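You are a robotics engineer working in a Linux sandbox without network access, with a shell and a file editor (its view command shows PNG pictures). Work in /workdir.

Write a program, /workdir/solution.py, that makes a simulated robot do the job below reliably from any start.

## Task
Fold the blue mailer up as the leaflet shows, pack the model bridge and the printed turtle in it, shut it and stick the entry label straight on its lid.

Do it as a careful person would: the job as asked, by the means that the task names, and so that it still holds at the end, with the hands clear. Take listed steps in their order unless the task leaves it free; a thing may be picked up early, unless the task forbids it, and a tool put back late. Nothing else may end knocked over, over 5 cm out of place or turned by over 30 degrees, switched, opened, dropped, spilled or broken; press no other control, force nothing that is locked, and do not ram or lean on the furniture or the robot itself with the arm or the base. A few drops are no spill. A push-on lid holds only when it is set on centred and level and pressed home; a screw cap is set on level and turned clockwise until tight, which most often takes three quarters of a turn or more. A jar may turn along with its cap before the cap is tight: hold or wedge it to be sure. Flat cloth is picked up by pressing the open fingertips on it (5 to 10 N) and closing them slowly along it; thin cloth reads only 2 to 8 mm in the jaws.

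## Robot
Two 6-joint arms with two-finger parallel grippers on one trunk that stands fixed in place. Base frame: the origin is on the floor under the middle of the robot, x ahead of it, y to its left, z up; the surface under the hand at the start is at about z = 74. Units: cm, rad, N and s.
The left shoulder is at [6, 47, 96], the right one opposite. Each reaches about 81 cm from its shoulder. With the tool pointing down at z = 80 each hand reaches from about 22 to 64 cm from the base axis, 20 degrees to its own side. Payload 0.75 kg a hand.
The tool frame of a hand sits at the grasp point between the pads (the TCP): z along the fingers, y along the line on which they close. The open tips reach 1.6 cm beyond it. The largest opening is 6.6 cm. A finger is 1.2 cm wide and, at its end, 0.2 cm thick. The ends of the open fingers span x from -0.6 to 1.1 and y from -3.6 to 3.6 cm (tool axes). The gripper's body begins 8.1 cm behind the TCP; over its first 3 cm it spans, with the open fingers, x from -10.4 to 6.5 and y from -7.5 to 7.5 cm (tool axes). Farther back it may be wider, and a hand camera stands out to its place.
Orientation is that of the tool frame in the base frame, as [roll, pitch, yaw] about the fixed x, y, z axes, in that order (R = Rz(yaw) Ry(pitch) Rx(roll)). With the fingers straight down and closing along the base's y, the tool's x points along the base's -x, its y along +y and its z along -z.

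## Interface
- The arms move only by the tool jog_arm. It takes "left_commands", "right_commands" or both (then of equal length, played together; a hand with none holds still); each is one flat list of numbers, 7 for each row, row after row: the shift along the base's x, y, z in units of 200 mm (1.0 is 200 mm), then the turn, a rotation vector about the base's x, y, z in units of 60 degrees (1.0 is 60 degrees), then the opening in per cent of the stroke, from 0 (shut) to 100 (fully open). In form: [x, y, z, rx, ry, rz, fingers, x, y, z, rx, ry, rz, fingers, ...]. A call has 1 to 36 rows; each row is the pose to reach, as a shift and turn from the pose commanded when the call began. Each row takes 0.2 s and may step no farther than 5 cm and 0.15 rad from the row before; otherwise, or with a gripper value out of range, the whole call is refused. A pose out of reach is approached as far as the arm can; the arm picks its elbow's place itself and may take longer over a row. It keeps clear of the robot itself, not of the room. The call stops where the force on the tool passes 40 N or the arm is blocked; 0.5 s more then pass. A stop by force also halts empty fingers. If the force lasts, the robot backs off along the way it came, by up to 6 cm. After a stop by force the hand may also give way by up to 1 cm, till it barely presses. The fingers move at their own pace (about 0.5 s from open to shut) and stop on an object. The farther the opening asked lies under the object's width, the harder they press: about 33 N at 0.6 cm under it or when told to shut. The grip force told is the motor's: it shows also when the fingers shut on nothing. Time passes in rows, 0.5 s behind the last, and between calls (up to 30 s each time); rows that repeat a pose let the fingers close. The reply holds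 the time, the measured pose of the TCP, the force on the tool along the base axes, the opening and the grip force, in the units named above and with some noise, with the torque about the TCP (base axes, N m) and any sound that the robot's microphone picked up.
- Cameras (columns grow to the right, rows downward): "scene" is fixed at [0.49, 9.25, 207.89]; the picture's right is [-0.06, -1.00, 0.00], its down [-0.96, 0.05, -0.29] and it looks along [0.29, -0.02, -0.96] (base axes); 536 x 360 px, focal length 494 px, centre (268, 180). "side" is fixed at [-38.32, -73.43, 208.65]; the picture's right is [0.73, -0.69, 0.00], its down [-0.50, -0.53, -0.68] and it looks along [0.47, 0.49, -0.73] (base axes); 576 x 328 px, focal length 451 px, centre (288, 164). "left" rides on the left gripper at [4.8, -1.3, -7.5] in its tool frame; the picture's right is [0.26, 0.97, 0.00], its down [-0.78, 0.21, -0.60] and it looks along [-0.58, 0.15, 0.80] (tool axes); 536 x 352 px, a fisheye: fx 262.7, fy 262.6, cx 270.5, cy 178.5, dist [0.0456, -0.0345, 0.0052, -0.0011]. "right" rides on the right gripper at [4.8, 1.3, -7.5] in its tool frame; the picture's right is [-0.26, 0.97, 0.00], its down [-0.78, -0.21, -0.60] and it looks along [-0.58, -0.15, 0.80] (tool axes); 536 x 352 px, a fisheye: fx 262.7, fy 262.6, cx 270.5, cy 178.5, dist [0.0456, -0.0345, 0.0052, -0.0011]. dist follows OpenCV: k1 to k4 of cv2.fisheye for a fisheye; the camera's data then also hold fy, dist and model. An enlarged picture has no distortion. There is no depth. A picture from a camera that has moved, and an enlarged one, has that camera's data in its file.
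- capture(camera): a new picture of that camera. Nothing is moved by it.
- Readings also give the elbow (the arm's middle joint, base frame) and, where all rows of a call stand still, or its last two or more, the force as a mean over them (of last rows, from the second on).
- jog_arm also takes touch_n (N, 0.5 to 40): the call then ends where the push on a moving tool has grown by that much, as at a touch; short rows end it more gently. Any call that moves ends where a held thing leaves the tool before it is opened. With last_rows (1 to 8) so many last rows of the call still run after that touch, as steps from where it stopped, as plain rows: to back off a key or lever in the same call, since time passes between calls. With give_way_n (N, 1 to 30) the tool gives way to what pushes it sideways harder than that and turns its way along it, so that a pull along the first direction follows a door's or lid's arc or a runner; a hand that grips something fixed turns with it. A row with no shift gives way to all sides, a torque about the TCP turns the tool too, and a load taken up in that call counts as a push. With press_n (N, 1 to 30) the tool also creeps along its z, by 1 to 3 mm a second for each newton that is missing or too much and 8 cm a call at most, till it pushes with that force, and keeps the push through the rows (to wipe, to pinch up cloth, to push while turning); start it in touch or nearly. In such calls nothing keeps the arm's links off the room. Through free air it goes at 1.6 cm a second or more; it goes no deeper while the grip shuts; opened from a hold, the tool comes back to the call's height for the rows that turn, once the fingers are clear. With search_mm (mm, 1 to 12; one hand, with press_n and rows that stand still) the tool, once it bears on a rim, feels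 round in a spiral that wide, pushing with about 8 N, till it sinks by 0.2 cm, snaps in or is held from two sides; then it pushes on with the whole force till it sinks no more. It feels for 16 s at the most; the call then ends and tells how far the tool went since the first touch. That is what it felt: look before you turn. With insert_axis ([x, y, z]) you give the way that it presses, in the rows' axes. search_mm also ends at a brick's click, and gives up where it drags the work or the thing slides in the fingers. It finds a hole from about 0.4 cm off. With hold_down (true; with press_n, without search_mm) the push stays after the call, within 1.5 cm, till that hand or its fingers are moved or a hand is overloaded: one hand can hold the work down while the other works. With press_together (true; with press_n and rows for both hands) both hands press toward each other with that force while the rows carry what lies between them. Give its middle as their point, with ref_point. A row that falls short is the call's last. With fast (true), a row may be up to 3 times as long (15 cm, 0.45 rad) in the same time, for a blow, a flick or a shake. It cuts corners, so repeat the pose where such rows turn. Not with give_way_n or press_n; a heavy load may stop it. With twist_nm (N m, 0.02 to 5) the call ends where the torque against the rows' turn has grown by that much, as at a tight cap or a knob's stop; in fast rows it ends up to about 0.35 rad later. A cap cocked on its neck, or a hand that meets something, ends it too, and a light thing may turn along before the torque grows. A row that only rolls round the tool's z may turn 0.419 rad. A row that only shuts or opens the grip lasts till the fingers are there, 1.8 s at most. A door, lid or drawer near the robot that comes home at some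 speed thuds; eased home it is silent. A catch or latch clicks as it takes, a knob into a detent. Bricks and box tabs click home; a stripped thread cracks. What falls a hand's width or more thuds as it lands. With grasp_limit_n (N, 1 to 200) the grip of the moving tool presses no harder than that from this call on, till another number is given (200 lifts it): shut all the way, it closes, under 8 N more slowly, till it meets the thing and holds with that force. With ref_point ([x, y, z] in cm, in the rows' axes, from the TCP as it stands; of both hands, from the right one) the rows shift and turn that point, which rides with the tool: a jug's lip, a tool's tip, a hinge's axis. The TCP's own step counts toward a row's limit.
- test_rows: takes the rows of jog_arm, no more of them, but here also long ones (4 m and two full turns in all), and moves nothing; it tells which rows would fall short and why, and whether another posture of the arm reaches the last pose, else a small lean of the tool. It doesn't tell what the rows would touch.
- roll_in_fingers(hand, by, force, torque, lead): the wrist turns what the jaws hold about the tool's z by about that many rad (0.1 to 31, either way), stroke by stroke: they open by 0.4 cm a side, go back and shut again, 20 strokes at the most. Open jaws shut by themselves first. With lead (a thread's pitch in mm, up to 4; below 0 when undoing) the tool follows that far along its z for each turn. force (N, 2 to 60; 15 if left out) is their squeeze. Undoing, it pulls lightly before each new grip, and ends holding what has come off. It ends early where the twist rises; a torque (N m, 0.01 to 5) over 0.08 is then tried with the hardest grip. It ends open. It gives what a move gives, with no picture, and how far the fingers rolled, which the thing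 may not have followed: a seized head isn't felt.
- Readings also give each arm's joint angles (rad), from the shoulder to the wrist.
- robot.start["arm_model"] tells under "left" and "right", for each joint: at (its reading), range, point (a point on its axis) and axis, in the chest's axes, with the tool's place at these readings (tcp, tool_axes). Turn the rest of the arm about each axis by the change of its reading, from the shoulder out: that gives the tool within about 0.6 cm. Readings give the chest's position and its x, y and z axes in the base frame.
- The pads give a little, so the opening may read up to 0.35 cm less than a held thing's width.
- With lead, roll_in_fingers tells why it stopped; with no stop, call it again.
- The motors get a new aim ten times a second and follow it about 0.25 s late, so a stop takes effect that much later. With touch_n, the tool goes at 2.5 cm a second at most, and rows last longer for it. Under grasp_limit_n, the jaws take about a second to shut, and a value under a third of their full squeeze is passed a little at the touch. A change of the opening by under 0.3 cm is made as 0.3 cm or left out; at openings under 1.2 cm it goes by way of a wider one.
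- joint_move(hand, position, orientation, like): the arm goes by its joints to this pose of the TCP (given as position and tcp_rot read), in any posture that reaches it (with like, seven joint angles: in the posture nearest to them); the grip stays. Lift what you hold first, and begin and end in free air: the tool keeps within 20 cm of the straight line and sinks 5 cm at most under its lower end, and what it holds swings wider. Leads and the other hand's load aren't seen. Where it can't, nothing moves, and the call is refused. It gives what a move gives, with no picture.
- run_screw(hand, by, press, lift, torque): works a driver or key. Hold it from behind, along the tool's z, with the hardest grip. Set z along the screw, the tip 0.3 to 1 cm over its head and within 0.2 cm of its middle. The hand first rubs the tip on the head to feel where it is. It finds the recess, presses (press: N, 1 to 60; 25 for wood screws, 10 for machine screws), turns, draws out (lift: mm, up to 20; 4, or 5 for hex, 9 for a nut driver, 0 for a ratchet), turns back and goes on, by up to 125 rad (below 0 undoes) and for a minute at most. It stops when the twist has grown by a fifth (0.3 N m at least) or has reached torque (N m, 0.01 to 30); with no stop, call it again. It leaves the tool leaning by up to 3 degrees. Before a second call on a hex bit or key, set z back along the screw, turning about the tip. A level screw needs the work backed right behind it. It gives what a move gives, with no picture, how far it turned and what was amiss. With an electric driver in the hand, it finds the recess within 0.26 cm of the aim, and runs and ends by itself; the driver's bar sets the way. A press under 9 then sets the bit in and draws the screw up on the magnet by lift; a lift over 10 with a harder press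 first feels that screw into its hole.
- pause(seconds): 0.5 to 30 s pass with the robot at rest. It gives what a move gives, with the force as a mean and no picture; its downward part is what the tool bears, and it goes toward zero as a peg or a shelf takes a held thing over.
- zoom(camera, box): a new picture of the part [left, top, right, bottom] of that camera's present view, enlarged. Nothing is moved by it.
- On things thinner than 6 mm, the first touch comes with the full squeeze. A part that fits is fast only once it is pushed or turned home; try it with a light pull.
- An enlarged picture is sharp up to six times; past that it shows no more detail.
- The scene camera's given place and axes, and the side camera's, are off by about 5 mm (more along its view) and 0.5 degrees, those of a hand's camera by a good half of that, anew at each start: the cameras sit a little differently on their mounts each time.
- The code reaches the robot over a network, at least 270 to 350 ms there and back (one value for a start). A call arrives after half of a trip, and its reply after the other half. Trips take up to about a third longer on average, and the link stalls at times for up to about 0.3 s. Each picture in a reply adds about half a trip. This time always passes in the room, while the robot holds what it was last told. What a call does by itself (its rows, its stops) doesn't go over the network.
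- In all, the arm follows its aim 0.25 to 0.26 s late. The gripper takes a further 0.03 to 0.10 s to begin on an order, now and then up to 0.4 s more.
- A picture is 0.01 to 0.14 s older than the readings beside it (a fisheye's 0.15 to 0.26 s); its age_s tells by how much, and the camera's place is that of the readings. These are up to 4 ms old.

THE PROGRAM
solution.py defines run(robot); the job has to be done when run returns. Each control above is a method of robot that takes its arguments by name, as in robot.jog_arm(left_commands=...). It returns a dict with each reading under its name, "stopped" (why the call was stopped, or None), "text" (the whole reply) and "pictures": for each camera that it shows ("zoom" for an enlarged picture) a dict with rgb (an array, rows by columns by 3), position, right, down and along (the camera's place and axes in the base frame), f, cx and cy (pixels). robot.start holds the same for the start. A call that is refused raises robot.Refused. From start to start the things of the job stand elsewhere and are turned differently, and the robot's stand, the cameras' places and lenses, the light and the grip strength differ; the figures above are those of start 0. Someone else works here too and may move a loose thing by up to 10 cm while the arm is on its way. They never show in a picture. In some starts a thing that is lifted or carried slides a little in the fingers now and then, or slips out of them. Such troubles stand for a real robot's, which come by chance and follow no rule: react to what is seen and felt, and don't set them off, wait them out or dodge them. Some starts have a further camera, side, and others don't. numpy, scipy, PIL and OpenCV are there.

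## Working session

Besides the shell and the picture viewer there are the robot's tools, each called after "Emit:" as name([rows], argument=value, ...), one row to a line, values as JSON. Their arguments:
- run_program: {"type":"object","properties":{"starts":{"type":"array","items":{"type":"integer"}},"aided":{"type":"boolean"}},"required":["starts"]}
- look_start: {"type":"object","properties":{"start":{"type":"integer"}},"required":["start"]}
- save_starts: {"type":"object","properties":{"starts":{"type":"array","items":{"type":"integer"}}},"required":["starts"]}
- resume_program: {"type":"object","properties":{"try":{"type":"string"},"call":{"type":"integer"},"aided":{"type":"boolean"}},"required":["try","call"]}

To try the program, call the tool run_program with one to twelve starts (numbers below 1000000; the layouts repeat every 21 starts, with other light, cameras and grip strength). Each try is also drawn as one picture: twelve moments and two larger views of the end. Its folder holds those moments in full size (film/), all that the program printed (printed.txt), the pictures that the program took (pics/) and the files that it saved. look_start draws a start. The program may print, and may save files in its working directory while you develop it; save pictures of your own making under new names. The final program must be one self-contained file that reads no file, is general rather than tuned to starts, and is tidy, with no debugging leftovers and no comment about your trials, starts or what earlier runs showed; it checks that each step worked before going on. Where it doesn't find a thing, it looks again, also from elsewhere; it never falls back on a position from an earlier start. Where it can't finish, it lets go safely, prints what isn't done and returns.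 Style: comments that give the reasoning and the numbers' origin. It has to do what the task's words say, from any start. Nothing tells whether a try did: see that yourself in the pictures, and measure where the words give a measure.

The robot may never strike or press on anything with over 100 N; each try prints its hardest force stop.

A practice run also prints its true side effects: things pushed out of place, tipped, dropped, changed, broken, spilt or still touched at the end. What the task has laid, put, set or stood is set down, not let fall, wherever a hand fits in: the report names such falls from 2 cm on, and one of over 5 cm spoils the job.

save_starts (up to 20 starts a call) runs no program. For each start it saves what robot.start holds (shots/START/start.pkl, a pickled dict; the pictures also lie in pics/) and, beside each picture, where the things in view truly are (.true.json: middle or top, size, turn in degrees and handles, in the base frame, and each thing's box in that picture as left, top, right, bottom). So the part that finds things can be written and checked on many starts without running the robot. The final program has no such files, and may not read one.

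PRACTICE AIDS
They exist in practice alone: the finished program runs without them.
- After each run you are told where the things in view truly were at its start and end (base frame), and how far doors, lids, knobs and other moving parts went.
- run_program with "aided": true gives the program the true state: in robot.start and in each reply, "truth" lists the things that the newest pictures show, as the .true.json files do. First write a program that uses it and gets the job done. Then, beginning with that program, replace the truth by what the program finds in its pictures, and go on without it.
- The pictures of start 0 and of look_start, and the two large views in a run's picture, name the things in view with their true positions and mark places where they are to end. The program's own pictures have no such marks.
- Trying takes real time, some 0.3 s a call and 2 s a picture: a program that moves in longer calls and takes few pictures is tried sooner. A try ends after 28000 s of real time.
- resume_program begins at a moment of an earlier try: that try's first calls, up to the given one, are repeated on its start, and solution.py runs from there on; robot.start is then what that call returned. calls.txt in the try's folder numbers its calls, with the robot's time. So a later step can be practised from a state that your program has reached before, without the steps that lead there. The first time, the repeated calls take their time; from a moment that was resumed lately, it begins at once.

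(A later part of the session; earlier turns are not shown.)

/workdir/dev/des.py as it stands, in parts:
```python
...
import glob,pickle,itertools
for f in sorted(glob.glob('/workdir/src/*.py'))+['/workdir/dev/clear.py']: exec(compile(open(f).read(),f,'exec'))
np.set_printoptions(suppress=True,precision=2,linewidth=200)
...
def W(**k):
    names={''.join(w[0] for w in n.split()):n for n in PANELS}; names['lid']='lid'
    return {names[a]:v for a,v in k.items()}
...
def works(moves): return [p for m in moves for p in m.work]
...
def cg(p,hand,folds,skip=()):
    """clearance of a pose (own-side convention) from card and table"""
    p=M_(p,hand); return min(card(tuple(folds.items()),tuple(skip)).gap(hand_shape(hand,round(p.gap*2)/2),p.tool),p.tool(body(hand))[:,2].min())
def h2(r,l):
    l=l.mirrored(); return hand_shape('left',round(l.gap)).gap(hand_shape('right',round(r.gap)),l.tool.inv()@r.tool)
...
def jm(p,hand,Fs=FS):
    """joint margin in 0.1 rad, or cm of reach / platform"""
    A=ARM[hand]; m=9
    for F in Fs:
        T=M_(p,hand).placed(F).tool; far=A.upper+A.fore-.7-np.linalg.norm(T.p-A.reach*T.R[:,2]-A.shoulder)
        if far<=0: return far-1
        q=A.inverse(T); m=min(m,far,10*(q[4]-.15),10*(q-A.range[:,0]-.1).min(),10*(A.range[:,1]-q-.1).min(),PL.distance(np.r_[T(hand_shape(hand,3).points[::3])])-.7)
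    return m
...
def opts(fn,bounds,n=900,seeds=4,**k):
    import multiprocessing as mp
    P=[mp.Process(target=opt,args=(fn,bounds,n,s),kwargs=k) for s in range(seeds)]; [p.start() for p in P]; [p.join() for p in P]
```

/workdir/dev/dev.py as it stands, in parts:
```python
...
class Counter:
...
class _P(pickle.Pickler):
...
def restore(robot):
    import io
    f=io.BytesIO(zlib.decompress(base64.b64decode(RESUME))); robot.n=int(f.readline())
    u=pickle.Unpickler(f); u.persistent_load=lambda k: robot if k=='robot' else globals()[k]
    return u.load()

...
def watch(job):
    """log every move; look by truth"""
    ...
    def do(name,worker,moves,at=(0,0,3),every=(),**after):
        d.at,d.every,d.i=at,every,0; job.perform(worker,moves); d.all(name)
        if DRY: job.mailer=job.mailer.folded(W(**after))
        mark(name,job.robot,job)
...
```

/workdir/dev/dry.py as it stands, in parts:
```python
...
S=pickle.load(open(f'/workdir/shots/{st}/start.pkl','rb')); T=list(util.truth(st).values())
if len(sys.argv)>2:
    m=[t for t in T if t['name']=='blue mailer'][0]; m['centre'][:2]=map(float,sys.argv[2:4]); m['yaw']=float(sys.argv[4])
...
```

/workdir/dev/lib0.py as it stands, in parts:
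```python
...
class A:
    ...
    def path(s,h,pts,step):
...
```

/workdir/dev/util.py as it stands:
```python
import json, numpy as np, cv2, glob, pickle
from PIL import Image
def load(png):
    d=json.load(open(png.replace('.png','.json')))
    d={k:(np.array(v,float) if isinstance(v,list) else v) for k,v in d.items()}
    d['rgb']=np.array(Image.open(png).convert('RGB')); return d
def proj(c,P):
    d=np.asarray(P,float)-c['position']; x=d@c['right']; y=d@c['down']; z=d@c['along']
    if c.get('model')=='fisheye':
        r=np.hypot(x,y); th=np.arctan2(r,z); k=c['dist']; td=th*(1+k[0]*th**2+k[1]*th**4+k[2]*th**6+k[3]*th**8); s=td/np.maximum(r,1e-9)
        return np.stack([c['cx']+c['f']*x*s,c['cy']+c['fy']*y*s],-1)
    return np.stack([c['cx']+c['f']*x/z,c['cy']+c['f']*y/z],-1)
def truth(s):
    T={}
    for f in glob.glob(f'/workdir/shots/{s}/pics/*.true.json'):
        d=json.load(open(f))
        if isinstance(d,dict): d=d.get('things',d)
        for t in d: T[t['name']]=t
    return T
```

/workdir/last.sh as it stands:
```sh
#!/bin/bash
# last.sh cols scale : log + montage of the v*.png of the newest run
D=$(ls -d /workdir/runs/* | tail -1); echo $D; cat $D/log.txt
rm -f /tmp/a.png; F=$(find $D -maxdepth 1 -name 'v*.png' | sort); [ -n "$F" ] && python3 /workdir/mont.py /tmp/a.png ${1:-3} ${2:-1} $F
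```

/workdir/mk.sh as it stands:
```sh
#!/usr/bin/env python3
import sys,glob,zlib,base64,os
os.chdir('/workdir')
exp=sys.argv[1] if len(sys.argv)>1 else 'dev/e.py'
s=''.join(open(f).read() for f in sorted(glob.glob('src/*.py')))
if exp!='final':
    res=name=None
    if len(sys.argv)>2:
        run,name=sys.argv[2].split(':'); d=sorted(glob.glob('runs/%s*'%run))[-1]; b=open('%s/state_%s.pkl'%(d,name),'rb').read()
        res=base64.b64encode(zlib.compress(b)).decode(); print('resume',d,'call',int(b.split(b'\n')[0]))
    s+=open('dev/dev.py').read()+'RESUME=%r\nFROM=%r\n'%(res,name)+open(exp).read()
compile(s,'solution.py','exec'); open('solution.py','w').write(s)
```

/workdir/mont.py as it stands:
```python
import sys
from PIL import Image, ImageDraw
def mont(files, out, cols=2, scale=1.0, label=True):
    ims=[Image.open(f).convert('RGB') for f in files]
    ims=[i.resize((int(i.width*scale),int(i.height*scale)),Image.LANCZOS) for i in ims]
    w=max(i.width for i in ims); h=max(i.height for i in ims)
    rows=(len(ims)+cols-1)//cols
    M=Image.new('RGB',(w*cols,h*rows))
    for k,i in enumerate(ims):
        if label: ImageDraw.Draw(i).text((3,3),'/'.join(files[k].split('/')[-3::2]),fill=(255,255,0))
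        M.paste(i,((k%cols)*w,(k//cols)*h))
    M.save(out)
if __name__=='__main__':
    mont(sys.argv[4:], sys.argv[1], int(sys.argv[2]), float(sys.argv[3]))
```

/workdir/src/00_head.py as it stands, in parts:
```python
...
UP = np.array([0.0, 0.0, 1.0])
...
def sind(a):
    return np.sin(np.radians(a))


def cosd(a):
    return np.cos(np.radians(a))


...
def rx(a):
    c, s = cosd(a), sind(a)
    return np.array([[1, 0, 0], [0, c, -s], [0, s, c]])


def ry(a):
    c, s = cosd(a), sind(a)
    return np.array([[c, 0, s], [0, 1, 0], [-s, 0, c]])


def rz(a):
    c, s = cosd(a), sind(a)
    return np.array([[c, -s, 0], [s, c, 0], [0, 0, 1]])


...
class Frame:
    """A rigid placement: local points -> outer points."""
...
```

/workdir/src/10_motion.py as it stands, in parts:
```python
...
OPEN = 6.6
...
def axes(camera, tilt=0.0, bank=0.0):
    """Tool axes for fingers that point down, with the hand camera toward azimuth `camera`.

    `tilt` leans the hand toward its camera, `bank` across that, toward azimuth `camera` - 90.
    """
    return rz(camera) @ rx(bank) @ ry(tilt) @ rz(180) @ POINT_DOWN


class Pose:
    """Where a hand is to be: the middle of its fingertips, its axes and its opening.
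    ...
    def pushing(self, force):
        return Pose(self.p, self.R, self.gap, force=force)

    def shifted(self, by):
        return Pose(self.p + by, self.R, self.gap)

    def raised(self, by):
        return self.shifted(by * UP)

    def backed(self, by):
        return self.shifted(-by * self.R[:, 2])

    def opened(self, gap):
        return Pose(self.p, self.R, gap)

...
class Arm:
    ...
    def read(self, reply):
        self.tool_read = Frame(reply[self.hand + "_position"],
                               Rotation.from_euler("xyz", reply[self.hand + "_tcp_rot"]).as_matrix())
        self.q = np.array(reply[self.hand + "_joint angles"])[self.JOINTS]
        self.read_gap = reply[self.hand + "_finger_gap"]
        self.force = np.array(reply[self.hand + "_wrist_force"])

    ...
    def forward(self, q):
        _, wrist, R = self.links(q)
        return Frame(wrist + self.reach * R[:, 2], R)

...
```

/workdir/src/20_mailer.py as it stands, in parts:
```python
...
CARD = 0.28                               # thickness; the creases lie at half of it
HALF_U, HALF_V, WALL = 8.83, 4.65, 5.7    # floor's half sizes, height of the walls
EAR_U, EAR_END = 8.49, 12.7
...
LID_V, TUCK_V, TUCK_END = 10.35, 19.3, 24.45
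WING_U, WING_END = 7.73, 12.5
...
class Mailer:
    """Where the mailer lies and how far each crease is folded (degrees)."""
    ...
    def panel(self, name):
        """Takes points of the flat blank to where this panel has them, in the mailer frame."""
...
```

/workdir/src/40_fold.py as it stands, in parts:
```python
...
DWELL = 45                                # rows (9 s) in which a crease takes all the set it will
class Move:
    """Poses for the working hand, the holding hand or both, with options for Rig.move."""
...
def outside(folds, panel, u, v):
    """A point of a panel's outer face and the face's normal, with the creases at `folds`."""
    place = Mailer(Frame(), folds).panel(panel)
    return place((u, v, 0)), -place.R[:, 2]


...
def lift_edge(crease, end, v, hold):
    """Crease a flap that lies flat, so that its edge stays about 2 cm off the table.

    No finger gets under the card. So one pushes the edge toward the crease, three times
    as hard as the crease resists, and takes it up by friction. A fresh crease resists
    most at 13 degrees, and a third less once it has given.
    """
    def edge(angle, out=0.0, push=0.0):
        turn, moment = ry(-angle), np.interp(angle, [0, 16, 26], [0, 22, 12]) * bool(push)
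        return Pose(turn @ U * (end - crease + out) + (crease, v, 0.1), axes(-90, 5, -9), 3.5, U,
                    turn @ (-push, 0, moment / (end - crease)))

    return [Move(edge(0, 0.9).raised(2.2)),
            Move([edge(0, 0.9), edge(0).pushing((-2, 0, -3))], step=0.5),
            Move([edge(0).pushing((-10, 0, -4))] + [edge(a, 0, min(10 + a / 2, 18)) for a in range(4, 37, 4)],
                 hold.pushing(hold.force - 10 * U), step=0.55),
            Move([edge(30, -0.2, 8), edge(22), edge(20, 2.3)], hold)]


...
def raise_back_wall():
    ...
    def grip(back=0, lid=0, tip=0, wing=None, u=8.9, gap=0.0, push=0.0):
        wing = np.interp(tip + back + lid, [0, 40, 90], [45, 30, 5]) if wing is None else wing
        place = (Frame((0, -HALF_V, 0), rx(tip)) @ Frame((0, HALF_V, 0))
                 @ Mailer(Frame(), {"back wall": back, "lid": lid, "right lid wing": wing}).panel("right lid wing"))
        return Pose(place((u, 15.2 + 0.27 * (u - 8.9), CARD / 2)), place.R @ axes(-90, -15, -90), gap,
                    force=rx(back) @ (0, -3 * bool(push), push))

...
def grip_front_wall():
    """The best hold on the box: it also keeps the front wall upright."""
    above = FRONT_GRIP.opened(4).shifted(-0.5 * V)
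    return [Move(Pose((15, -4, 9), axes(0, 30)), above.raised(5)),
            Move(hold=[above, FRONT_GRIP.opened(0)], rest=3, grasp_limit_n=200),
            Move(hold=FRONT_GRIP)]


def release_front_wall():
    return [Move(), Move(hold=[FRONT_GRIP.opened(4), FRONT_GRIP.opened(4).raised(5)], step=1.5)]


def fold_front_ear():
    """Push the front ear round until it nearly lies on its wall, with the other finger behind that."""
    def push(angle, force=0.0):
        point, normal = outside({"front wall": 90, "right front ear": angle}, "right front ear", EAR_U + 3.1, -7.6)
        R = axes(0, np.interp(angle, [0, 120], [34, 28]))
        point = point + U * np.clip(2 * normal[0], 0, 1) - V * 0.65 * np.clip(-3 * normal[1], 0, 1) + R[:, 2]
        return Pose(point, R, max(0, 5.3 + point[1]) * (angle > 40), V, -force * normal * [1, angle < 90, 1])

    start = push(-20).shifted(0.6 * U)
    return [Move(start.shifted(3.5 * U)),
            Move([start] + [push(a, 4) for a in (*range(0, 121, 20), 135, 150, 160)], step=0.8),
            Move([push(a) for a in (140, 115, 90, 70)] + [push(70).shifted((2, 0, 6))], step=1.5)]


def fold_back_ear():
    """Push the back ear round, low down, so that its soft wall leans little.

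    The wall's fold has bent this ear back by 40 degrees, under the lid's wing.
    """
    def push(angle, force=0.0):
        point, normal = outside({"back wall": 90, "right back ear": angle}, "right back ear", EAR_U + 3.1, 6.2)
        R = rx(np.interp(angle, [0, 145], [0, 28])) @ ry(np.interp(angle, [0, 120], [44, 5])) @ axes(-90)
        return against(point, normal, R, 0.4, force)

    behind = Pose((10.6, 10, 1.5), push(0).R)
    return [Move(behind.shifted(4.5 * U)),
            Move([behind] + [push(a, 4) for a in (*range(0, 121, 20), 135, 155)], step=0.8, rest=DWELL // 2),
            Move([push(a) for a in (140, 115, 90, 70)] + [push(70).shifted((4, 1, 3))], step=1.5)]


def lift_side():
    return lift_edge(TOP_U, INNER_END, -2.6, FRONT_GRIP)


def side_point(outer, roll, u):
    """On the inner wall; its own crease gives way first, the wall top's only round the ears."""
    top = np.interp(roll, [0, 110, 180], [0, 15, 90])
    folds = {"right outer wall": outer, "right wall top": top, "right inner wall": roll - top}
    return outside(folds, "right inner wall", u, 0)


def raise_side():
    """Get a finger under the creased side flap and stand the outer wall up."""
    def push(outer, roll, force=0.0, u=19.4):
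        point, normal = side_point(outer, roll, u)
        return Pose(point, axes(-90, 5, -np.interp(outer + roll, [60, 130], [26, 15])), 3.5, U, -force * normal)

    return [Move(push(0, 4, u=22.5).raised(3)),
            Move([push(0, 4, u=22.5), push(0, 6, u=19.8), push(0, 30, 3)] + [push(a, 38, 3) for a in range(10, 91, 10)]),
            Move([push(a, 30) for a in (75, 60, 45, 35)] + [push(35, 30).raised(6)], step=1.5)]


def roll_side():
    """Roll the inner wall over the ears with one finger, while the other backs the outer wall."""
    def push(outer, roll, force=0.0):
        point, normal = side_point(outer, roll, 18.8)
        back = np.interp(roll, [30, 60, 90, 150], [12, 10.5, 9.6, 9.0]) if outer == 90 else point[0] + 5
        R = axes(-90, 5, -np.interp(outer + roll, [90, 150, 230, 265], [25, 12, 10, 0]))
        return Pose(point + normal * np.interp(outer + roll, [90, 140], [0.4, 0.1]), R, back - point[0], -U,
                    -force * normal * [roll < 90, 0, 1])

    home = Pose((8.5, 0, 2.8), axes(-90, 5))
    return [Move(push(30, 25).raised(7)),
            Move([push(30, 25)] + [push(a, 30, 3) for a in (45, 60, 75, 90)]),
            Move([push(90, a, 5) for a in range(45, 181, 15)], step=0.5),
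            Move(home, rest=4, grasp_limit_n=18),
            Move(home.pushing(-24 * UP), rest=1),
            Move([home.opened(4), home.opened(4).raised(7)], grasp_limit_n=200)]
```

```bash
cd /workdir
python3 - <<'E'
s=open('src/40_fold.py').read()
a=s.index('def side_point')
s=s[:a]+'''def side_point(outer, roll, u):
    """On the inner wall; its own crease gives way first, the wall top's only round the ears."""
    top = np.interp(roll, [0, 110, 180], [0, 15, 90])
    folds = {"right outer wall": outer, "right wall top": top, "right inner wall": roll - top}
    return outside(folds, "right inner wall", u, np.interp(roll, [40, 120], [0, 1.7]))


def raise_side():
    """Get a finger under the creased side flap and stand the outer wall up."""
    def push(outer, roll, force=0.0, u=19.4):
        point, normal = side_point(outer, roll, u)
        return Pose(point, axes(-90, 5, -np.interp(outer + roll, [60, 130], [26, 15])), 3.5, U, -force * normal)

    return [Move(push(0, 4, u=22.5).raised(3)),
            Move([push(0, 4, u=22.5), push(0, 6, u=19.8), push(0, 30, 3)] + [push(a, 38, 3) for a in range(10, 91, 10)]),
            Move([push(a, 30) for a in (75, 60, 45, 35)] + [push(35, 30).raised(6)], step=1.5)]


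SIDE_GRIP = Pose((8.5, 1.7, 3.0), axes(-90, -3))


def roll_side():
    """Roll the inner wall over the ears with one finger, while the other backs the outer wall."""
    def push(outer, roll, force=0.0):
        point, normal = side_point(outer, roll, 18.8)
        back = np.interp(roll, [30, 60, 90, 150], [12, 10.5, 9.6, 9.0]) if outer == 90 else point[0] + 5
        R = axes(-90, np.interp(roll, [120, 180], [5, -2]), -np.interp(outer + roll, [90, 150, 230, 265], [25, 12, 10, 0]))
        return Pose(point + normal * np.interp(outer + roll, [90, 140], [0.4, 0.1]), R, back - point[0], -U,
                    -force * normal * [roll < 90, 0, 1])

    return [Move(push(30, 25).raised(7)),
            Move([push(30, 25)] + [push(a, 30, 3) for a in (45, 60, 75, 90)]),
            Move([push(90, a, 5) for a in range(45, 181, 15)], step=0.5),
            Move(SIDE_GRIP, rest=4, grasp_limit_n=8)]


def lock_side():
    """Press the ridge of the rolled wall, which the other hand holds lightly, until its tab clicks."""
    ridge = Pose((-8.4, -3.2, 6.1), rz(-75) @ ry(49) @ axes(78))
    away = ridge.shifted((8, -3, 5))
    return [Move(),
            Move(hold=[away, ridge.raised(1)], swing=True, step=2, rest=2, free=True),
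            Move(hold=[ridge.raised(0.4), ridge.pushing(-16 * UP), ridge.pushing(-34 * UP)], rest=4),
            Move(hold=away, step=2),
            Move([SIDE_GRIP.opened(4), SIDE_GRIP.opened(4).shifted((0, -2, 6))], grasp_limit_n=200)]


'''
open('src/40_fold.py','w').write(s)
E
cat > dev/e.py <<'E'
def run(robot):
    robot=Counter(robot); job=restore(robot)
    d=watch(job); d.all(); A=lambda n: job.mailer.folds[n]
    d.do('grip2','left',grip_front_wall(),fw=90)
    d.do('be2','left',fold_back_ear(),(-8,0,3),(1,),lbe=90)
    d.do('fe2','left',fold_front_ear(),(-8,0,3),(1,),lfe=90)
    if min(A('left back ear'),A('left front ear'))<70: return
    d.do('lift2','left',lift_side(),(-11,0,3),(2,),liw=22)
    if A('left inner wall')+A('left wall top')<12: return
    d.do('rise2','left',raise_side(),(-11,0,3),(),low=48)
    d.do('roll2','left',roll_side()+release_front_wall()[1:]+lock_side()[1:],(-11,0,3),(2,3,6),low=90,lwt=90,liw=90)
E
./mk.sh dev/e.py 054:off; sed -i "s/^if len(sys.argv)>2:/T=[t for t in T if 'now' not in t]\n&/" dev/dry.py; python3 dev/dry.py 12 40.5 0 -89
```

```text
resume runs/054_start12 call 163
line 954 d.do('roll2','left',roll_side()+ | cam/fing-1 0.6@24/25, cam/carr-1 1.0@24/25
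line 954 d.do('roll2','left',roll_side()+ | cam/fing-1 0.7@0/9, cam/carr-1 1.0@0/9
line 954 d.do('roll2','left',roll_side()+ | cam/fing-1 0.8@0/12, cam/carr-1 1.0@0/12
dry ok 91 s
```

Emit:
resume_program(try="054_start12", call=163, aided=true)

```text
start 12: the program ran to its end; ended at 390 s after 34 calls; force stops 0; side effects: cp box front is still touched; picture: runs/055_start12/film.png
truly, at the start (base frame, cm): blue mailer middle [38.9, 7.0, 74.1], turned -106.0 degrees; model bridge middle [53.2, 34.7, 74.9], turned 105.0 degrees; blue mailer inside top [39.3, 6.9, 74.3], turned -106.0 degrees; printed turtle middle [43.7, 44.1, 74.8], turned 39.0 degrees; entry label middle [61.0, -20.6, 81.5], turned -99.0 degrees; blue mailer left inner wall middle [43.9, 24.3, 74.1], turned to -0.0 degrees (shut 90.0, open 0.0); blue mailer left wall top middle [43.1, 21.3, 74.1], turned to -0.0 degrees (shut 90.0, open 0.0); blue mailer left front ear middle [34.8, 19.1, 74.1], turned to -0.0 degrees (shut 90.0, open 0.0); blue mailer right front ear middle [28.9, -1.0, 74.1], turned to -0.0 degrees (shut 90.0, open 0.0); blue mailer left outer wall middle [42.2, 18.2, 74.1], turned to -0.0 degrees (shut 90.0, open 0.0); blue mailer right outer wall middle [35.6, -4.2, 74.1], turned to -0.0 degrees (shut 90.0, open 0.0); blue mailer right wall top middle [34.7, -7.3, 74.1], turned to -0.0 degrees (shut 90.0, open 0.0); blue mailer right inner wall middle [33.9, -10.3, 74.1], turned to -0.0 degrees (shut 90.0, open 0.0); blue mailer front wall middle [31.7, 9.1, 74.1], turned to 0.0 degrees (shut 90.0, open 0.0); blue mailer right back ear middle [43.0, -5.1, 74.1], turned to 0.0 degrees (shut 90.0, open 0.0); blue mailer left back ear middle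 [48.9, 15.0, 74.1], turned to 0.0 degrees (shut 90.0, open 0.0)
truly, at the end (base frame, cm): blue mailer middle [40.2, 0.1, 74.2], turned -87.0 degrees; model bridge middle [53.2, 34.7, 74.9], turned 105.0 degrees; blue mailer inside top [40.6, 0.1, 74.3], turned -87.0 degrees; printed turtle middle [43.7, 44.1, 74.8], turned 39.0 degrees; entry label middle [61.0, -20.6, 81.5], turned -99.0 degrees; blue mailer front wall middle [35.6, -0.1, 77.0], turned to 90.1 degrees (shut 90.0, open 0.0); blue mailer left inner wall middle [39.4, 18.0, 74.7], turned to 11.2 degrees (shut 90.0, open 0.0); blue mailer right front ear middle [37.9, -8.5, 76.8], turned to 89.4 degrees (shut 90.0, open 0.0); blue mailer right inner wall middle [40.6, -8.0, 77.1], turned to 89.4 degrees (shut 90.0, open 0.0); blue mailer right wall top middle [40.6, -8.4, 79.9], turned to 89.8 degrees (shut 90.0, open 0.0); blue mailer right outer wall middle [40.6, -8.7, 77.0], turned to 89.5 degrees (shut 90.0, open 0.0); blue mailer left wall top middle [39.5, 15.0, 74.2], turned to 0.6 degrees (shut 90.0, open 0.0); blue mailer back wall middle [44.8, 0.3, 77.0], turned to 90.0 degrees (shut 90.0, open 0.0); blue mailer left outer wall middle [39.7, 11.8, 74.2], turned to 0.0 degrees (shut 90.0, open 0.0); blue mailer left front ear middle [37.2, 8.7, 76.8], turned to 85.0 degrees (shut 90.0, open 0.0); blue mailer left back ear middle [42.5, 8.6, 76.8], turned to 93.4 degrees (shut 90.0, open 0.0)
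truly, parts that move: blue mailer left inner wall turns from 90 (shut) to 0 (open) degrees: -0 at the start, -0 to 29.4 on the way, 11.2 at the end; blue mailer left wall top turns from 90 (shut) to 0 (open) degrees: -0 at the start, -0.1 to 12 on the way, 0.6 at the end; blue mailer left front ear turns from 90 (shut) to 0 (open) degrees: -0 at the start, -12 to 161.6 on the way, 85 at the end; blue mailer right front ear turns from 90 (shut) to 0 (open) degrees: -0 at the start, -0 to 89.8 on the way, 89.4 at the end; blue mailer left outer wall turns from 90 (shut) to 0 (open) degrees: -0 at the start, -0.1 to 0.9 on the way, 0 at the end; blue mailer right outer wall turns from 90 (shut) to 0 (open) degrees: -0 at the start, -0 to 90.4 on the way, 89.5 at the end; blue mailer right wall top turns from 90 (shut) to 0 (open) degrees: -0 at the start, -0 to 91.1 on the way, 89.8 at the end; blue mailer right inner wall turns from 90 (shut) to 0 (open) degrees: -0 at the start, -0 to 109.8 on the way, 89.4 at the end
```

```bash
cd /workdir; ./last.sh 2 1
```

```text
/workdir/runs/055_start12
  S  [40.3, -0.1, 74.1] -88.0 0 bw=88 fw=91 lbe=-44 lfe=-12 llw=24 l=-54 rbe=89 rfe=89 riw=89 row=90 rwt=90
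  S grip2 [40.2, 0.1, 74.2] -87.0 0 bw=89 fw=90 lbe=-44 lfe=-12 llw=24 l=-54 rbe=89 rfe=89 riw=89 row=90 rwt=90
== mark grip2 174
l [-6.   2.7  1.3] err [-0.1  0.4  0.3] F [-8 -5  3] g0.0
  Z 1 [40.2, 0.1, 74.2] -87.0 0 bw=90 fw=90 lbe=159 lfe=-12 llw=24 rbe=89 rfe=89 riw=89 row=90 rwt=90
  S be2 [40.2, 0.1, 74.2] -87.0 0 bw=90 fw=90 lbe=93 lfe=-12 llw=24 l=-54 rbe=89 rfe=89 riw=89 row=90 rwt=90
== mark be2 182
l [-5.8 -4.4  2.2] err [-0.1  0.2  0.1] F [-7 -3  2] g1.9
  Z 1 [40.2, 0.1, 74.2] -88.0 0 bw=90 fw=90 lbe=93 lfe=162 rbe=89 rfe=89 riw=89 row=90 rwt=90
  S fe2 [40.2, 0.1, 74.2] -88.0 0 bw=90 fw=90 lbe=93 lfe=85 llw=24 l=-54 rbe=89 rfe=89 riw=89 row=90 rwt=90
== mark fe2 189
l [-17.8  -2.6   4. ] err [-0.  -0.1  0. ] F [-14   1   3] g3.7 | r [ 2.5 -4.7  3.4] err [-0.1  0.1  0.2] F [10 -1 23] g0.2
  Z 2 [40.2, 0.1, 74.2] -87.0 0 bw=90 fw=90 lfe=85 liw=29 lwt=11 rbe=89 rfe=89 riw=89 row=90 rwt=90
  S lift2 [40.2, 0.1, 74.2] -87.0 0 bw=90 fw=90 lbe=93 lfe=85 liw=11 llw=24 l=-54 rbe=89 rfe=89 riw=89 row=90 rwt=90
== mark lift2 197
```

```bash
cd /workdir; python3 - <<'E'
s=open('src/40_fold.py').read()
s=s.replace("for a in range(4, 37, 4)],\n                 hold.pushing(hold.force - 10 * U), step=0.55)","for a in range(4, 43, 4)],\n                 hold.pushing(hold.force - 10 * U), step=0.55, rest=DWELL // 3)")
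open('src/40_fold.py','w').write(s)
s=open('dev/e.py').read().splitlines(True)
open('dev/e.py','w').write(''.join(s[:3]+s[7:]).replace('<12','<9'))
E
./mk.sh dev/e.py 055:fe2; python3 dev/dry.py 12 40.5 0 -89 | tail -1
```

```text
resume runs/055_start12 call 189
dry ok 55 s
```

Emit:
resume_program(try="055_start12", call=189, aided=true)

```text
start 12: the program ran to its end; ended at 447 s after 34 calls; force stops 0; side effects: none; picture: runs/056_start12/film.png
truly, at the start (base frame, cm): blue mailer middle [38.9, 7.0, 74.1], turned -106.0 degrees; model bridge middle [53.2, 34.7, 74.9], turned 105.0 degrees; blue mailer inside top [39.3, 6.9, 74.3], turned -106.0 degrees; printed turtle middle [43.7, 44.1, 74.8], turned 39.0 degrees; entry label middle [61.0, -20.6, 81.5], turned -99.0 degrees; blue mailer left inner wall middle [43.9, 24.3, 74.1], turned to -0.0 degrees (shut 90.0, open 0.0); blue mailer left wall top middle [43.1, 21.3, 74.1], turned to -0.0 degrees (shut 90.0, open 0.0); blue mailer left front ear middle [34.8, 19.1, 74.1], turned to -0.0 degrees (shut 90.0, open 0.0); blue mailer right front ear middle [28.9, -1.0, 74.1], turned to -0.0 degrees (shut 90.0, open 0.0); blue mailer left outer wall middle [42.2, 18.2, 74.1], turned to -0.0 degrees (shut 90.0, open 0.0); blue mailer right outer wall middle [35.6, -4.2, 74.1], turned to -0.0 degrees (shut 90.0, open 0.0); blue mailer right wall top middle [34.7, -7.3, 74.1], turned to -0.0 degrees (shut 90.0, open 0.0); blue mailer right inner wall middle [33.9, -10.3, 74.1], turned to -0.0 degrees (shut 90.0, open 0.0); blue mailer front wall middle [31.7, 9.1, 74.1], turned to 0.0 degrees (shut 90.0, open 0.0); blue mailer right back ear middle [43.0, -5.1, 74.1], turned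 to 0.0 degrees (shut 90.0, open 0.0); blue mailer left back ear middle [48.9, 15.0, 74.1], turned to 0.0 degrees (shut 90.0, open 0.0)
truly, at the end (base frame, cm): blue mailer middle [40.4, -0.1, 74.1], turned -87.0 degrees; model bridge middle [53.2, 34.7, 74.9], turned 105.0 degrees; blue mailer inside top [40.8, -0.1, 74.3], turned -87.0 degrees; printed turtle middle [43.7, 44.1, 74.8], turned 39.0 degrees; entry label middle [61.0, -20.6, 81.5], turned -99.0 degrees; blue mailer left wall top middle [40.0, 8.4, 79.8], turned to 94.0 degrees (shut 90.0, open 0.0); blue mailer left inner wall middle [40.0, 8.0, 77.0], turned to 85.2 degrees (shut 90.0, open 0.0); blue mailer left outer wall middle [39.9, 8.7, 77.0], turned to 89.5 degrees (shut 90.0, open 0.0); blue mailer left front ear middle [37.3, 8.2, 76.8], turned to 89.4 degrees (shut 90.0, open 0.0); blue mailer left back ear middle [42.6, 8.5, 76.8], turned to 89.4 degrees (shut 90.0, open 0.0); blue mailer left lid wing middle [47.7, 9.9, 83.1], turned to 24.5 degrees (shut 90.0, open 0.0); blue mailer front wall middle [35.8, -0.4, 77.0], turned to 89.9 degrees (shut 90.0, open 0.0); blue mailer lid middle [48.7, 0.4, 82.5], turned to -54.3 degrees (shut 90.0, open 0.0); blue mailer back wall middle [45.1, 0.1, 77.0], turned to 90.0 degrees (shut 90.0, open 0.0); blue mailer right wall top middle [40.9, -8.6, 79.8], turned to 93.9 degrees (shut 90.0, open 0.0); blue mailer right front ear middle [38.3, -8.8, 76.8], turned to 89.4 degrees (shut 90.0, open 0.0)
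truly, parts that move: blue mailer left inner wall turns from 90 (shut) to 0 (open) degrees: -0 at the start, -0 to 128.6 on the way, 85.2 at the end; blue mailer left wall top turns from 90 (shut) to 0 (open) degrees: -0 at the start, -0 to 95.6 on the way, 94 at the end; blue mailer left front ear turns from 90 (shut) to 0 (open) degrees: -0 at the start, -12 to 161.6 on the way, 89.4 at the end; blue mailer right front ear turns from 90 (shut) to 0 (open) degrees: -0 at the start, -0 to 89.4 on the way, 89.4 at the end; blue mailer left outer wall turns from 90 (shut) to 0 (open) degrees: -0 at the start, -0.1 to 90.5 on the way, 89.5 at the end; blue mailer right outer wall turns from 90 (shut) to 0 (open) degrees: -0 at the start, -0 to 89.5 on the way, 89.5 at the end; blue mailer right wall top turns from 90 (shut) to 0 (open) degrees: -0 at the start, -0 to 93.9 on the way, 93.9 at the end; blue mailer right inner wall turns from 90 (shut) to 0 (open) degrees: -0 at the start, -0 to 89.5 on the way, 85.4 at the end
```

```bash
cd /workdir; ./last.sh 2 1 | cut -c1-170
```

```text
/workdir/runs/056_start12
  S  [40.2, 0.1, 74.2] -88.0 0 bw=90 fw=90 lbe=93 lfe=85 llw=24 l=-54 rbe=89 rfe=89 riw=89 row=90 rwt=90
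l [-17.5  -2.6   4.3] err [ 0.4 -0.1  0.4] F [-10   0   5] g3.7 | r [ 2.5 -4.7  3.4] err [-0.1  0.1  0.2] F [10 -2 22] g0.2
  Z 2 [40.2, 0.1, 74.2] -87.0 0 bw=90 fw=90 lbe=93 lfe=85 liw=46 llw=24 lwt=4 riw=89 row=90 rwt=90
  S lift2 [40.2, 0.1, 74.2] -87.0 0 bw=90 fw=90 lbe=93 lfe=85 liw=23 llw=24 l=-54 rbe=89 rfe=89 riw=89 row=90 rwt=90
== mark lift2 202
  S rise2 [40.2, 0.1, 74.2] -87.0 0 bw=90 fw=90 lbe=93 lfe=85 liw=23 llw=24 l=-54 rbe=89 rfe=89 riw=89 row=90 rwt=90
== mark rise2 208
l [-8.4  1.7  2.2] err [0.  0.2 0.5] F [-5 -4  8] g1.4
  Z 2 [40.2, 0.1, 74.1] -87.0 0 bw=90 fw=90 lbe=90 lfe=90 liw=128 llw=24 low=90 lwt=41 riw=90 row=90 rwt=90
l [-8.5  1.7  3. ] err [0.  0.1 0.1] F [-1 -1 -7] g1.3
  Z 3 [40.2, 0.2, 74.3] -87.0 2 bw=90 fw=90 lbe=90 lfe=90 liw=126 llw=24 low=90 lwt=46 riw=90 row=90 rwt=90
  !! 6 heard: click
r [-8.4 -3.2  6.1] err [-0.1  0.1  0.1] F [ 3 -1 31] g0.0
  Z 6 [40.6, 0.0, 74.4] -87.0 3 bw=90 fw=90 lbe=89 lfe=89 liw=85 llw=24 low=90 lwt=95 l=-54 riw=85
  S roll2 [40.4, -0.1, 74.1] -87.0 0 bw=90 fw=90 lbe=89 lfe=89 liw=85 llw=24 low=90 lwt=94 l=-54 rbe=89 rfe=89 riw=85 row=90 rwt=94
== mark roll2 223
```

```bash
cd /workdir
python3 - <<'E'
s=open('src/40_fold.py').read()
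a=s.index('def fold_front_ear'); b=s.index('def fold_back_ear')
s=s[:a]+'''def pinch_over(crease, inward, reach, last, rest):
    """Push a flap round an upright crease until it nearly lies on its panel.

    From 40 degrees on, the other finger stays behind that panel and backs it.
    """
    def push(angle, force=0.0):
        along, normal = cosd(angle) * U + sind(angle) * inward, sind(angle) * U - cosd(angle) * inward
        R = axes(0, np.interp(angle, [0, 120], [34, 28]))
        point = reach * along + CARD / 2 * normal + U * np.clip(2 * sind(angle), 0, 1) + R[:, 2]
        point -= 0.65 * np.clip(3 * cosd(angle), 0, 1) * inward
        return Pose(crease + point, R, (0.65 + point @ inward) * (angle > 40), inward,
                    -force * normal * [1, angle < 90, 1])

    start = push(-20).shifted(0.6 * U)
    return [Move(start.shifted(3.5 * U)),
            Move([start] + [push(a, 4) for a in (*range(0, 121, 20), 135, 148, last)], step=0.8, rest=rest),
            Move([push(a) for a in (140, 115, 90, 70)] + [push(70).shifted((2, 0, 6))], step=1.5)]


def fold_front_ear():
    return pinch_over((EAR_U, -HALF_V, 3.1), V, 3.1, 160, DWELL // 5)


'''+s[b:]
s+='''def on_lid(panel, u, v, tilt, gap=0.0, lid=0.0, tuck=0.0):
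    """Fingers on either face of the lid or its tuck flap."""
    place = Mailer(Frame(), {"back wall": 90, "lid": lid, "tuck flap": tuck}).panel(panel)
    return Pose(place((u, v, CARD / 2)), place.R @ rx(-90) @ axes(0, tilt), gap)


def on_tuck(gap=0.0, lid=0.0, tuck=0.0):
    return on_lid("tuck flap", 1.5, 20.8, 36, gap, lid, tuck)


def grip_tuck(lid):
    """Hold the lid upright by its tuck flap; if it leans back, fetch it from the side with open fingers."""
    way = [on_tuck(6, lid).backed(6.5), on_tuck(6, lid)]
    if lid < -15:
        way = [on_lid("lid", u, 17, 85, OPEN, lid + 6) for u in (14.5, 5.5)]
        way += [on_lid("lid", 5.5, 18, 80, OPEN, lid / 2), on_lid("lid", 4, 20, 60, 4)]
    return [Move(hold=way[0]),
            Move(hold=way[1:] + [on_tuck(2), on_tuck()], rest=3, grasp_limit_n=200),
            Move(hold=on_tuck().pushing(-16 * UP))]


def release_tuck():
    return [Move(), Move(hold=[on_tuck(3), on_tuck(3).backed(7)], step=1.5)]


def fold_wing():
    return pinch_over((WING_U, HALF_V, 11.4), -V, 3.4, 156, DWELL)


def hold_corner():
    """The front corner is the one place on the rim that none of the lid's flaps passes."""
    corner = Pose((8.35, -4.2, 6.1), rz(-40) @ ry(48) @ axes(10))
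    return [Move(hold=corner.raised(1.5)), Move(hold=[corner.raised(0.3), corner.pushing(-20 * UP)], step=0.6)]


def crease_tuck():
    """Turn the tuck flap over in the grip, and bring the lid forward.

    A fresh crease is too stiff to be pushed over: the lid would give way instead.
    """
    steps = [(-10, 25), (-20, 50), (-25, 75), (-25, 105), (-10, 85), (5, 65), (20, 55), (8, 55)]
    return [Move(), Move([on_tuck(0, *step) for step in steps]),
            Move([on_tuck(3, 8, 55), on_tuck(3, 8, 55).backed(7)])]


def shut_lid():
    """Pinch the tuck flap under the lid, one finger on each, and lead it in behind the front wall.

    It only passes that wall at 106 degrees or more. It must not be folded much further,
    for its spring is what keeps the lid shut.
    """
    def pinch(lid, tuck, reach, force=0.0):
        folds = {"back wall": 90, "lid": lid, "tuck flap": tuck}
        on_top, normal = outside(folds, "lid", 1.5, TUCK_V - 2.5)
        span = on_top - outside(folds, "tuck flap", 1.5, TUCK_V + reach)[0]
        R = rx(np.degrees(np.arctan2(span[2], span[1]))) @ axes(0, 20)
        return Pose(on_top, R, np.linalg.norm(span), span, -force * normal)

    down = Pose((1.5, -3.3, 6.1), axes(0, 20))
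    return [Move(pinch(0, 45, 3.5).backed(3)),
            Move([pinch(0, 45, 3.5), pinch(20, 55, 3.5, 2), pinch(40, 75, 3.5, 3), pinch(44, 95, 3.2, 3), pinch(46, 116, 2.8, 3)]),
            Move([pinch(56, 116, 2.8, 3), pinch(66, 114, 2.6, 3)], step=0.5),
            Move([Pose(pinch(66, 114, 2.6).p + (0, -1, 0.4), down.R, 5), Pose((1.5, -3.9, 6.3), down.R, 3.6, force=-8 * UP)], step=0.5),
            Move([down.raised(1.5).opened(3.6), down.raised(1.5), down, down.pushing(-20 * UP)], rest=DWELL),
            Move(down.raised(5))]


'''
open('src/40_fold.py','w').write(s)
E
cat >> dev/des.py <<'E'
def rep(name,poses,hand,folds,skip,other=None):
    print(name)
    for i,p in enumerate(poses):
        f=folds[i] if isinstance(folds,list) else folds
        print('  ',np.round(p.p,1),'g%.1f card %.1f joint %.1f'%(p.gap,cg(p,hand,f,skip),jm(p,hand)),'hh %.1f'%(h2(p,other) if hand=='right' else h2(other,p)) if other else '')
def holds(moves): return [p for m in moves for p in m.hold]
BOX=W(bw=90,fw=90,lbe=90,rbe=90,lfe=90,rfe=90,row=90,rwt=90,riw=90,low=90,lwt=90,liw=90)
E
cat > /tmp/t.py <<'E'
import sys; sys.path.insert(0,'/workdir/dev')
from des import *
B=lambda **k:{**BOX,**W(**k)}
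rep('grip',holds(grip_tuck(-54))[:5],'left',[B(lid=a,llw=24) for a in(-54,-54,-35,-5,0)],())
rep('wing',works(fold_wing())[1::3],'right',B(),('right lid wing',),on_tuck())
c=holds(hold_corner())[-1]
rep('corner',[c]*3,'left',[B(lid=a,tf=t,llw=92,rlw=92) for a,t in((45,60),(66,110),(85,95))],('wall','ear'))
S=[(0,0),(-10, 25), (-20, 50), (-25, 75), (-25, 105), (-10, 85), (5, 65), (20, 55), (8, 55)]
rep('twist',[on_tuck(0,*s) for s in S]+[on_tuck(3,8,55).backed(7)],'right',[B(lid=a,tf=t,llw=94,rlw=94) for a,t in S+S[-1:]],('tuck',),c)
rep('shut',works(shut_lid()),'right',B(),('lid','tuck'),c)
E
python3 /tmp/t.py
```

```text
grip
   [14.5  9.6 10.3] g6.6 card 2.3 joint 1.0 
   [ 5.5  9.6 10.3] g6.6 card 1.3 joint 0.2 
   [ 5.5  8.1 12.7] g6.6 card 1.4 joint 1.6 
   [ 4.   4.7 15.5] g4.0 card 0.7 joint 4.5 
   [ 1.5  4.7 16.3] g2.0 card 0.9 joint 3.8 
wing
   [10.9  6.6 10.6] g-0.0 card 2.5 joint 4.3 hh 6.3
   [10.9  3.2 10.6] g0.0 card 2.6 joint 5.2 hh 6.0
   [ 7.8  3.3 10.5] g4.0 card 0.5 joint 4.6 hh 3.7
   [ 5.5  4.  10.5] g2.6 card 0.5 joint 3.9 hh 1.8
   [ 6.9  3.4 10.5] g3.8 card 0.6 joint 4.4 hh 3.1
   [11.5  3.7 16.5] g3.1 card 3.3 joint 6.0 hh 4.0
corner
   [ 8.4 -4.2  6.1] g0.0 card 0.7 joint -1.1 
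   [ 8.4 -4.2  6.1] g0.0 card 0.6 joint -1.1 
   [ 8.4 -4.2  6.1] g0.0 card 0.1 joint -1.1 
twist
   [ 1.5  4.7 16.3] g0.0 card 1.0 joint 3.8 hh 9.0
   [ 1.5  5.8 16.1] g0.0 card 1.0 joint 3.9 hh 8.6
   [ 1.5  7.  15.5] g0.0 card 0.7 joint 0.8 hh 7.9
   [ 1.5  7.3 14.9] g0.0 card 0.7 joint -0.6 hh 3.5
   [ 1.5  7.  14.2] g0.0 card -0.4 joint 1.5 hh 3.9
   [ 1.5  4.8 15. ] g0.0 card 0.2 joint 2.2 hh 3.7
   [ 1.5  2.5 15.3] g0.0 card 0.8 joint 3.0 hh 4.8
   [ 1.5  0.1 14.6] g0.0 card 0.8 joint 3.2 hh 4.8
   [ 1.5  2.1 15.4] g0.0 card 0.8 joint 3.2 hh 4.5
   [ 5.6 -3.  18. ] g3.0 card 4.2 joint 3.8 hh 7.6
shut
   [ 2.5  6.1 16.1] g5.7 card 7.2 joint -13.8 hh 11.0
   [ 1.5  3.5 14.8] g5.7 card 5.9 joint -12.2 hh 9.8
   [ 1.5  0.4 13.6] g5.5 card 5.8 joint -5.3 hh 7.1
   [ 1.5 -1.9 11.1] g5.0 card 4.8 joint 3.5 hh 3.0
   [ 1.5 -1.8 10.3] g4.1 card 3.9 joint 4.6 hh 2.0
   [ 1.5 -1.3  9.9] g3.1 card 3.3 joint 3.7 hh 0.6
   [ 1.5 -2.   8.8] g3.1 card 2.0 joint 2.6 hh 0.1
   [ 1.5 -2.4  7.7] g3.0 card 0.8 joint 2.2 hh 0.6
   [ 1.5 -3.4  8.1] g5.0 card 1.9 joint 4.0 hh 1.1
   [ 1.5 -3.9  6.3] g3.6 card 0.9 joint 3.8 hh 1.1
   [ 1.5 -3.3  7.6] g3.6 card 1.6 joint 3.9 hh 1.0
   [ 1.5 -3.3  7.6] g0.0 card 1.6 joint 3.9 hh 1.0
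   [ 1.5 -3.3  6.1] g0.0 card 0.8 joint 3.7 hh 1.3
   [ 1.5 -3.3  6.1] g0.0 card 0.8 joint 3.7 hh 1.3
   [ 1.5 -3.3 11.1] g0.0 card 5.1 joint 4.4 hh 2.4
```

```bash
cd /workdir; python3 - <<'E'
s=open('src/40_fold.py').read()
a=s.index('def crease_tuck')
s=s[:a]+'''def crease_tuck():
    """Turn the tuck flap over in the grip, and bring the lid forward.

    A fresh crease is too stiff to be pushed over: the lid would give way instead.
    """
    def grip(lid, tuck, gap=0.0):
        return on_lid("tuck flap", 2.5, 20.8, 10, gap, lid, tuck)

    steps = [(-10, 25), (-20, 50), (-30, 75), (-35, 105), (-15, 85), (5, 65), (25, 55), (12, 55)]
    return [Move(), Move([on_tuck(2.5), grip(0, 0, 2.5), grip(0, 0)], rest=3),
            Move([grip(*step) for step in steps]),
            Move([grip(12, 55, 3), grip(12, 55, 3).backed(6)])]


def shut_lid(u=3.5, tilt=25):
    """Pinch the tuck flap under the lid, one finger on each, and lead it in behind the front wall.

    It only passes that wall at 106 degrees or more. It must not be folded much further,
    for its spring is what keeps the lid shut.
    """
    def pinch(lid, tuck, reach):
        folds = {"back wall": 90, "lid": lid, "tuck flap": tuck}
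        on_flap = outside(folds, "tuck flap", u, TUCK_V + reach)[0]
        span = outside(folds, "lid", u, TUCK_V - 2.5)[0] - on_flap
        R = rx(max(-15, np.degrees(np.arctan2(span[2], span[1])))) @ axes(0, tilt)
        return Pose(on_flap, R, np.linalg.norm(span), -V, -lid / 20 * UP)

    down = Pose((u - 1.5, -3.3, 6.1), axes(0, tilt))
    return [Move(pinch(-5, 45, 3.5).raised(2)),
            Move([pinch(10, 55, 3.5), pinch(28, 62, 3.5), pinch(40, 75, 3.5), pinch(44, 95, 3.2), pinch(46, 116, 2.8)]),
            Move([pinch(56, 116, 2.8), pinch(66, 114, 2.6)], step=0.5),
            Move([Pose((u, -3.4, 8.1), down.R, 5), Pose((u, -3.9, 6.3), down.R, 3.6, force=-8 * UP)], step=0.5),
            Move([down.raised(1.5).opened(3.6), down.raised(1.5), down, down.pushing(-20 * UP)], rest=DWELL),
            Move(down.raised(5))]


'''
open('src/40_fold.py','w').write(s)
E
cat > /tmp/t.py <<'E'
import sys; sys.path.insert(0,'/workdir/dev')
from des import *
B=lambda **k:{**BOX,**W(**k)}
T=works(crease_tuck()); 
def fn(ld,la,az,u,tilt):
    c=Pose((8.35,-4.2,6.1),rz(ld)@ry(la)@rz(-ld)@axes(az)); S=works(shut_lid(u,tilt))
    return dict(card=min(cg(c,'left',B(lid=a,tf=t,llw=92,rlw=92),('wall','ear')) for a,t in((45,60),(66,110)))+1,jc=jm(c,'left')+.5,js=min(jm(p,'right') for p in S[:8:3])+.5,hs=min(h2(p,c) for p in S[5:9]+S[12:13]),ht=min(h2(p,c) for p in T[5::2]))
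opts(fn,dict(ld=(-85,0),la=(25,62),az=(-110,30),u=(2,5),tilt=(10,32)),400)
S=[(0,0)]*3+[(-10, 25), (-20, 50), (-30, 75), (-35, 105), (-15, 85), (5, 65), (25, 55), (12, 55), (12, 55), (12, 55)]
rep('twist',T,'right',[B(lid=a,tf=t,llw=94,rlw=94) for a,t in S],('tuck',))
E
export OMP_NUM_THREADS=1 OPENBLAS_NUM_THREADS=1; python3 /tmp/t.py
```

```text
ld=-20.4 la=56.4 az=-58.4 u=5.0 tilt=30.6 | card 1.6 jc 4.0 js -0.4 hs 6.9 ht 2.4
ld=-4.7 la=46.1 az=-57.8 u=5.0 tilt=30.7 | card 1.5 jc 4.2 js -0.4 hs 5.8 ht 1.6
ld=-15.8 la=54.3 az=-52.2 u=5.0 tilt=30.6 | card 1.5 jc 4.8 js -0.4 hs 7.5 ht 2.4
ld=0.0 la=43.0 az=-84.0 u=5.0 tilt=30.7 | card 1.4 jc 4.3 js -0.4 hs 6.5 ht 1.7
twist
   [ 1.5  4.7 16.3] g2.5 card 1.1 joint 3.8 
   [ 2.5  4.7 16.3] g2.5 card 1.4 joint -2.3 
   [ 2.5  4.7 16.3] g0.0 card 1.4 joint -2.3 
   [ 2.5  5.8 16.1] g0.0 card 1.2 joint 1.8 
   [ 2.5  7.  15.5] g0.0 card 0.9 joint 4.0 
   [ 2.5  8.1 14.7] g0.0 card 1.2 joint 4.3 
   [ 2.5  8.4 13.7] g0.0 card 1.2 joint 3.5 
   [ 2.5  5.6 15. ] g0.0 card 1.2 joint 4.2 
   [ 2.5  2.5 15.3] g0.0 card 1.0 joint 4.6 
   [ 2.5 -0.6 14.2] g0.0 card 1.0 joint 3.9 
   [ 2.5  1.4 15.2] g0.0 card 1.0 joint 4.9 
   [ 2.5  1.4 15.2] g3.0 card 1.4 joint 4.9 
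   [ 3.5 -4.  17.5] g3.0 card 5.1 joint 6.2 
```

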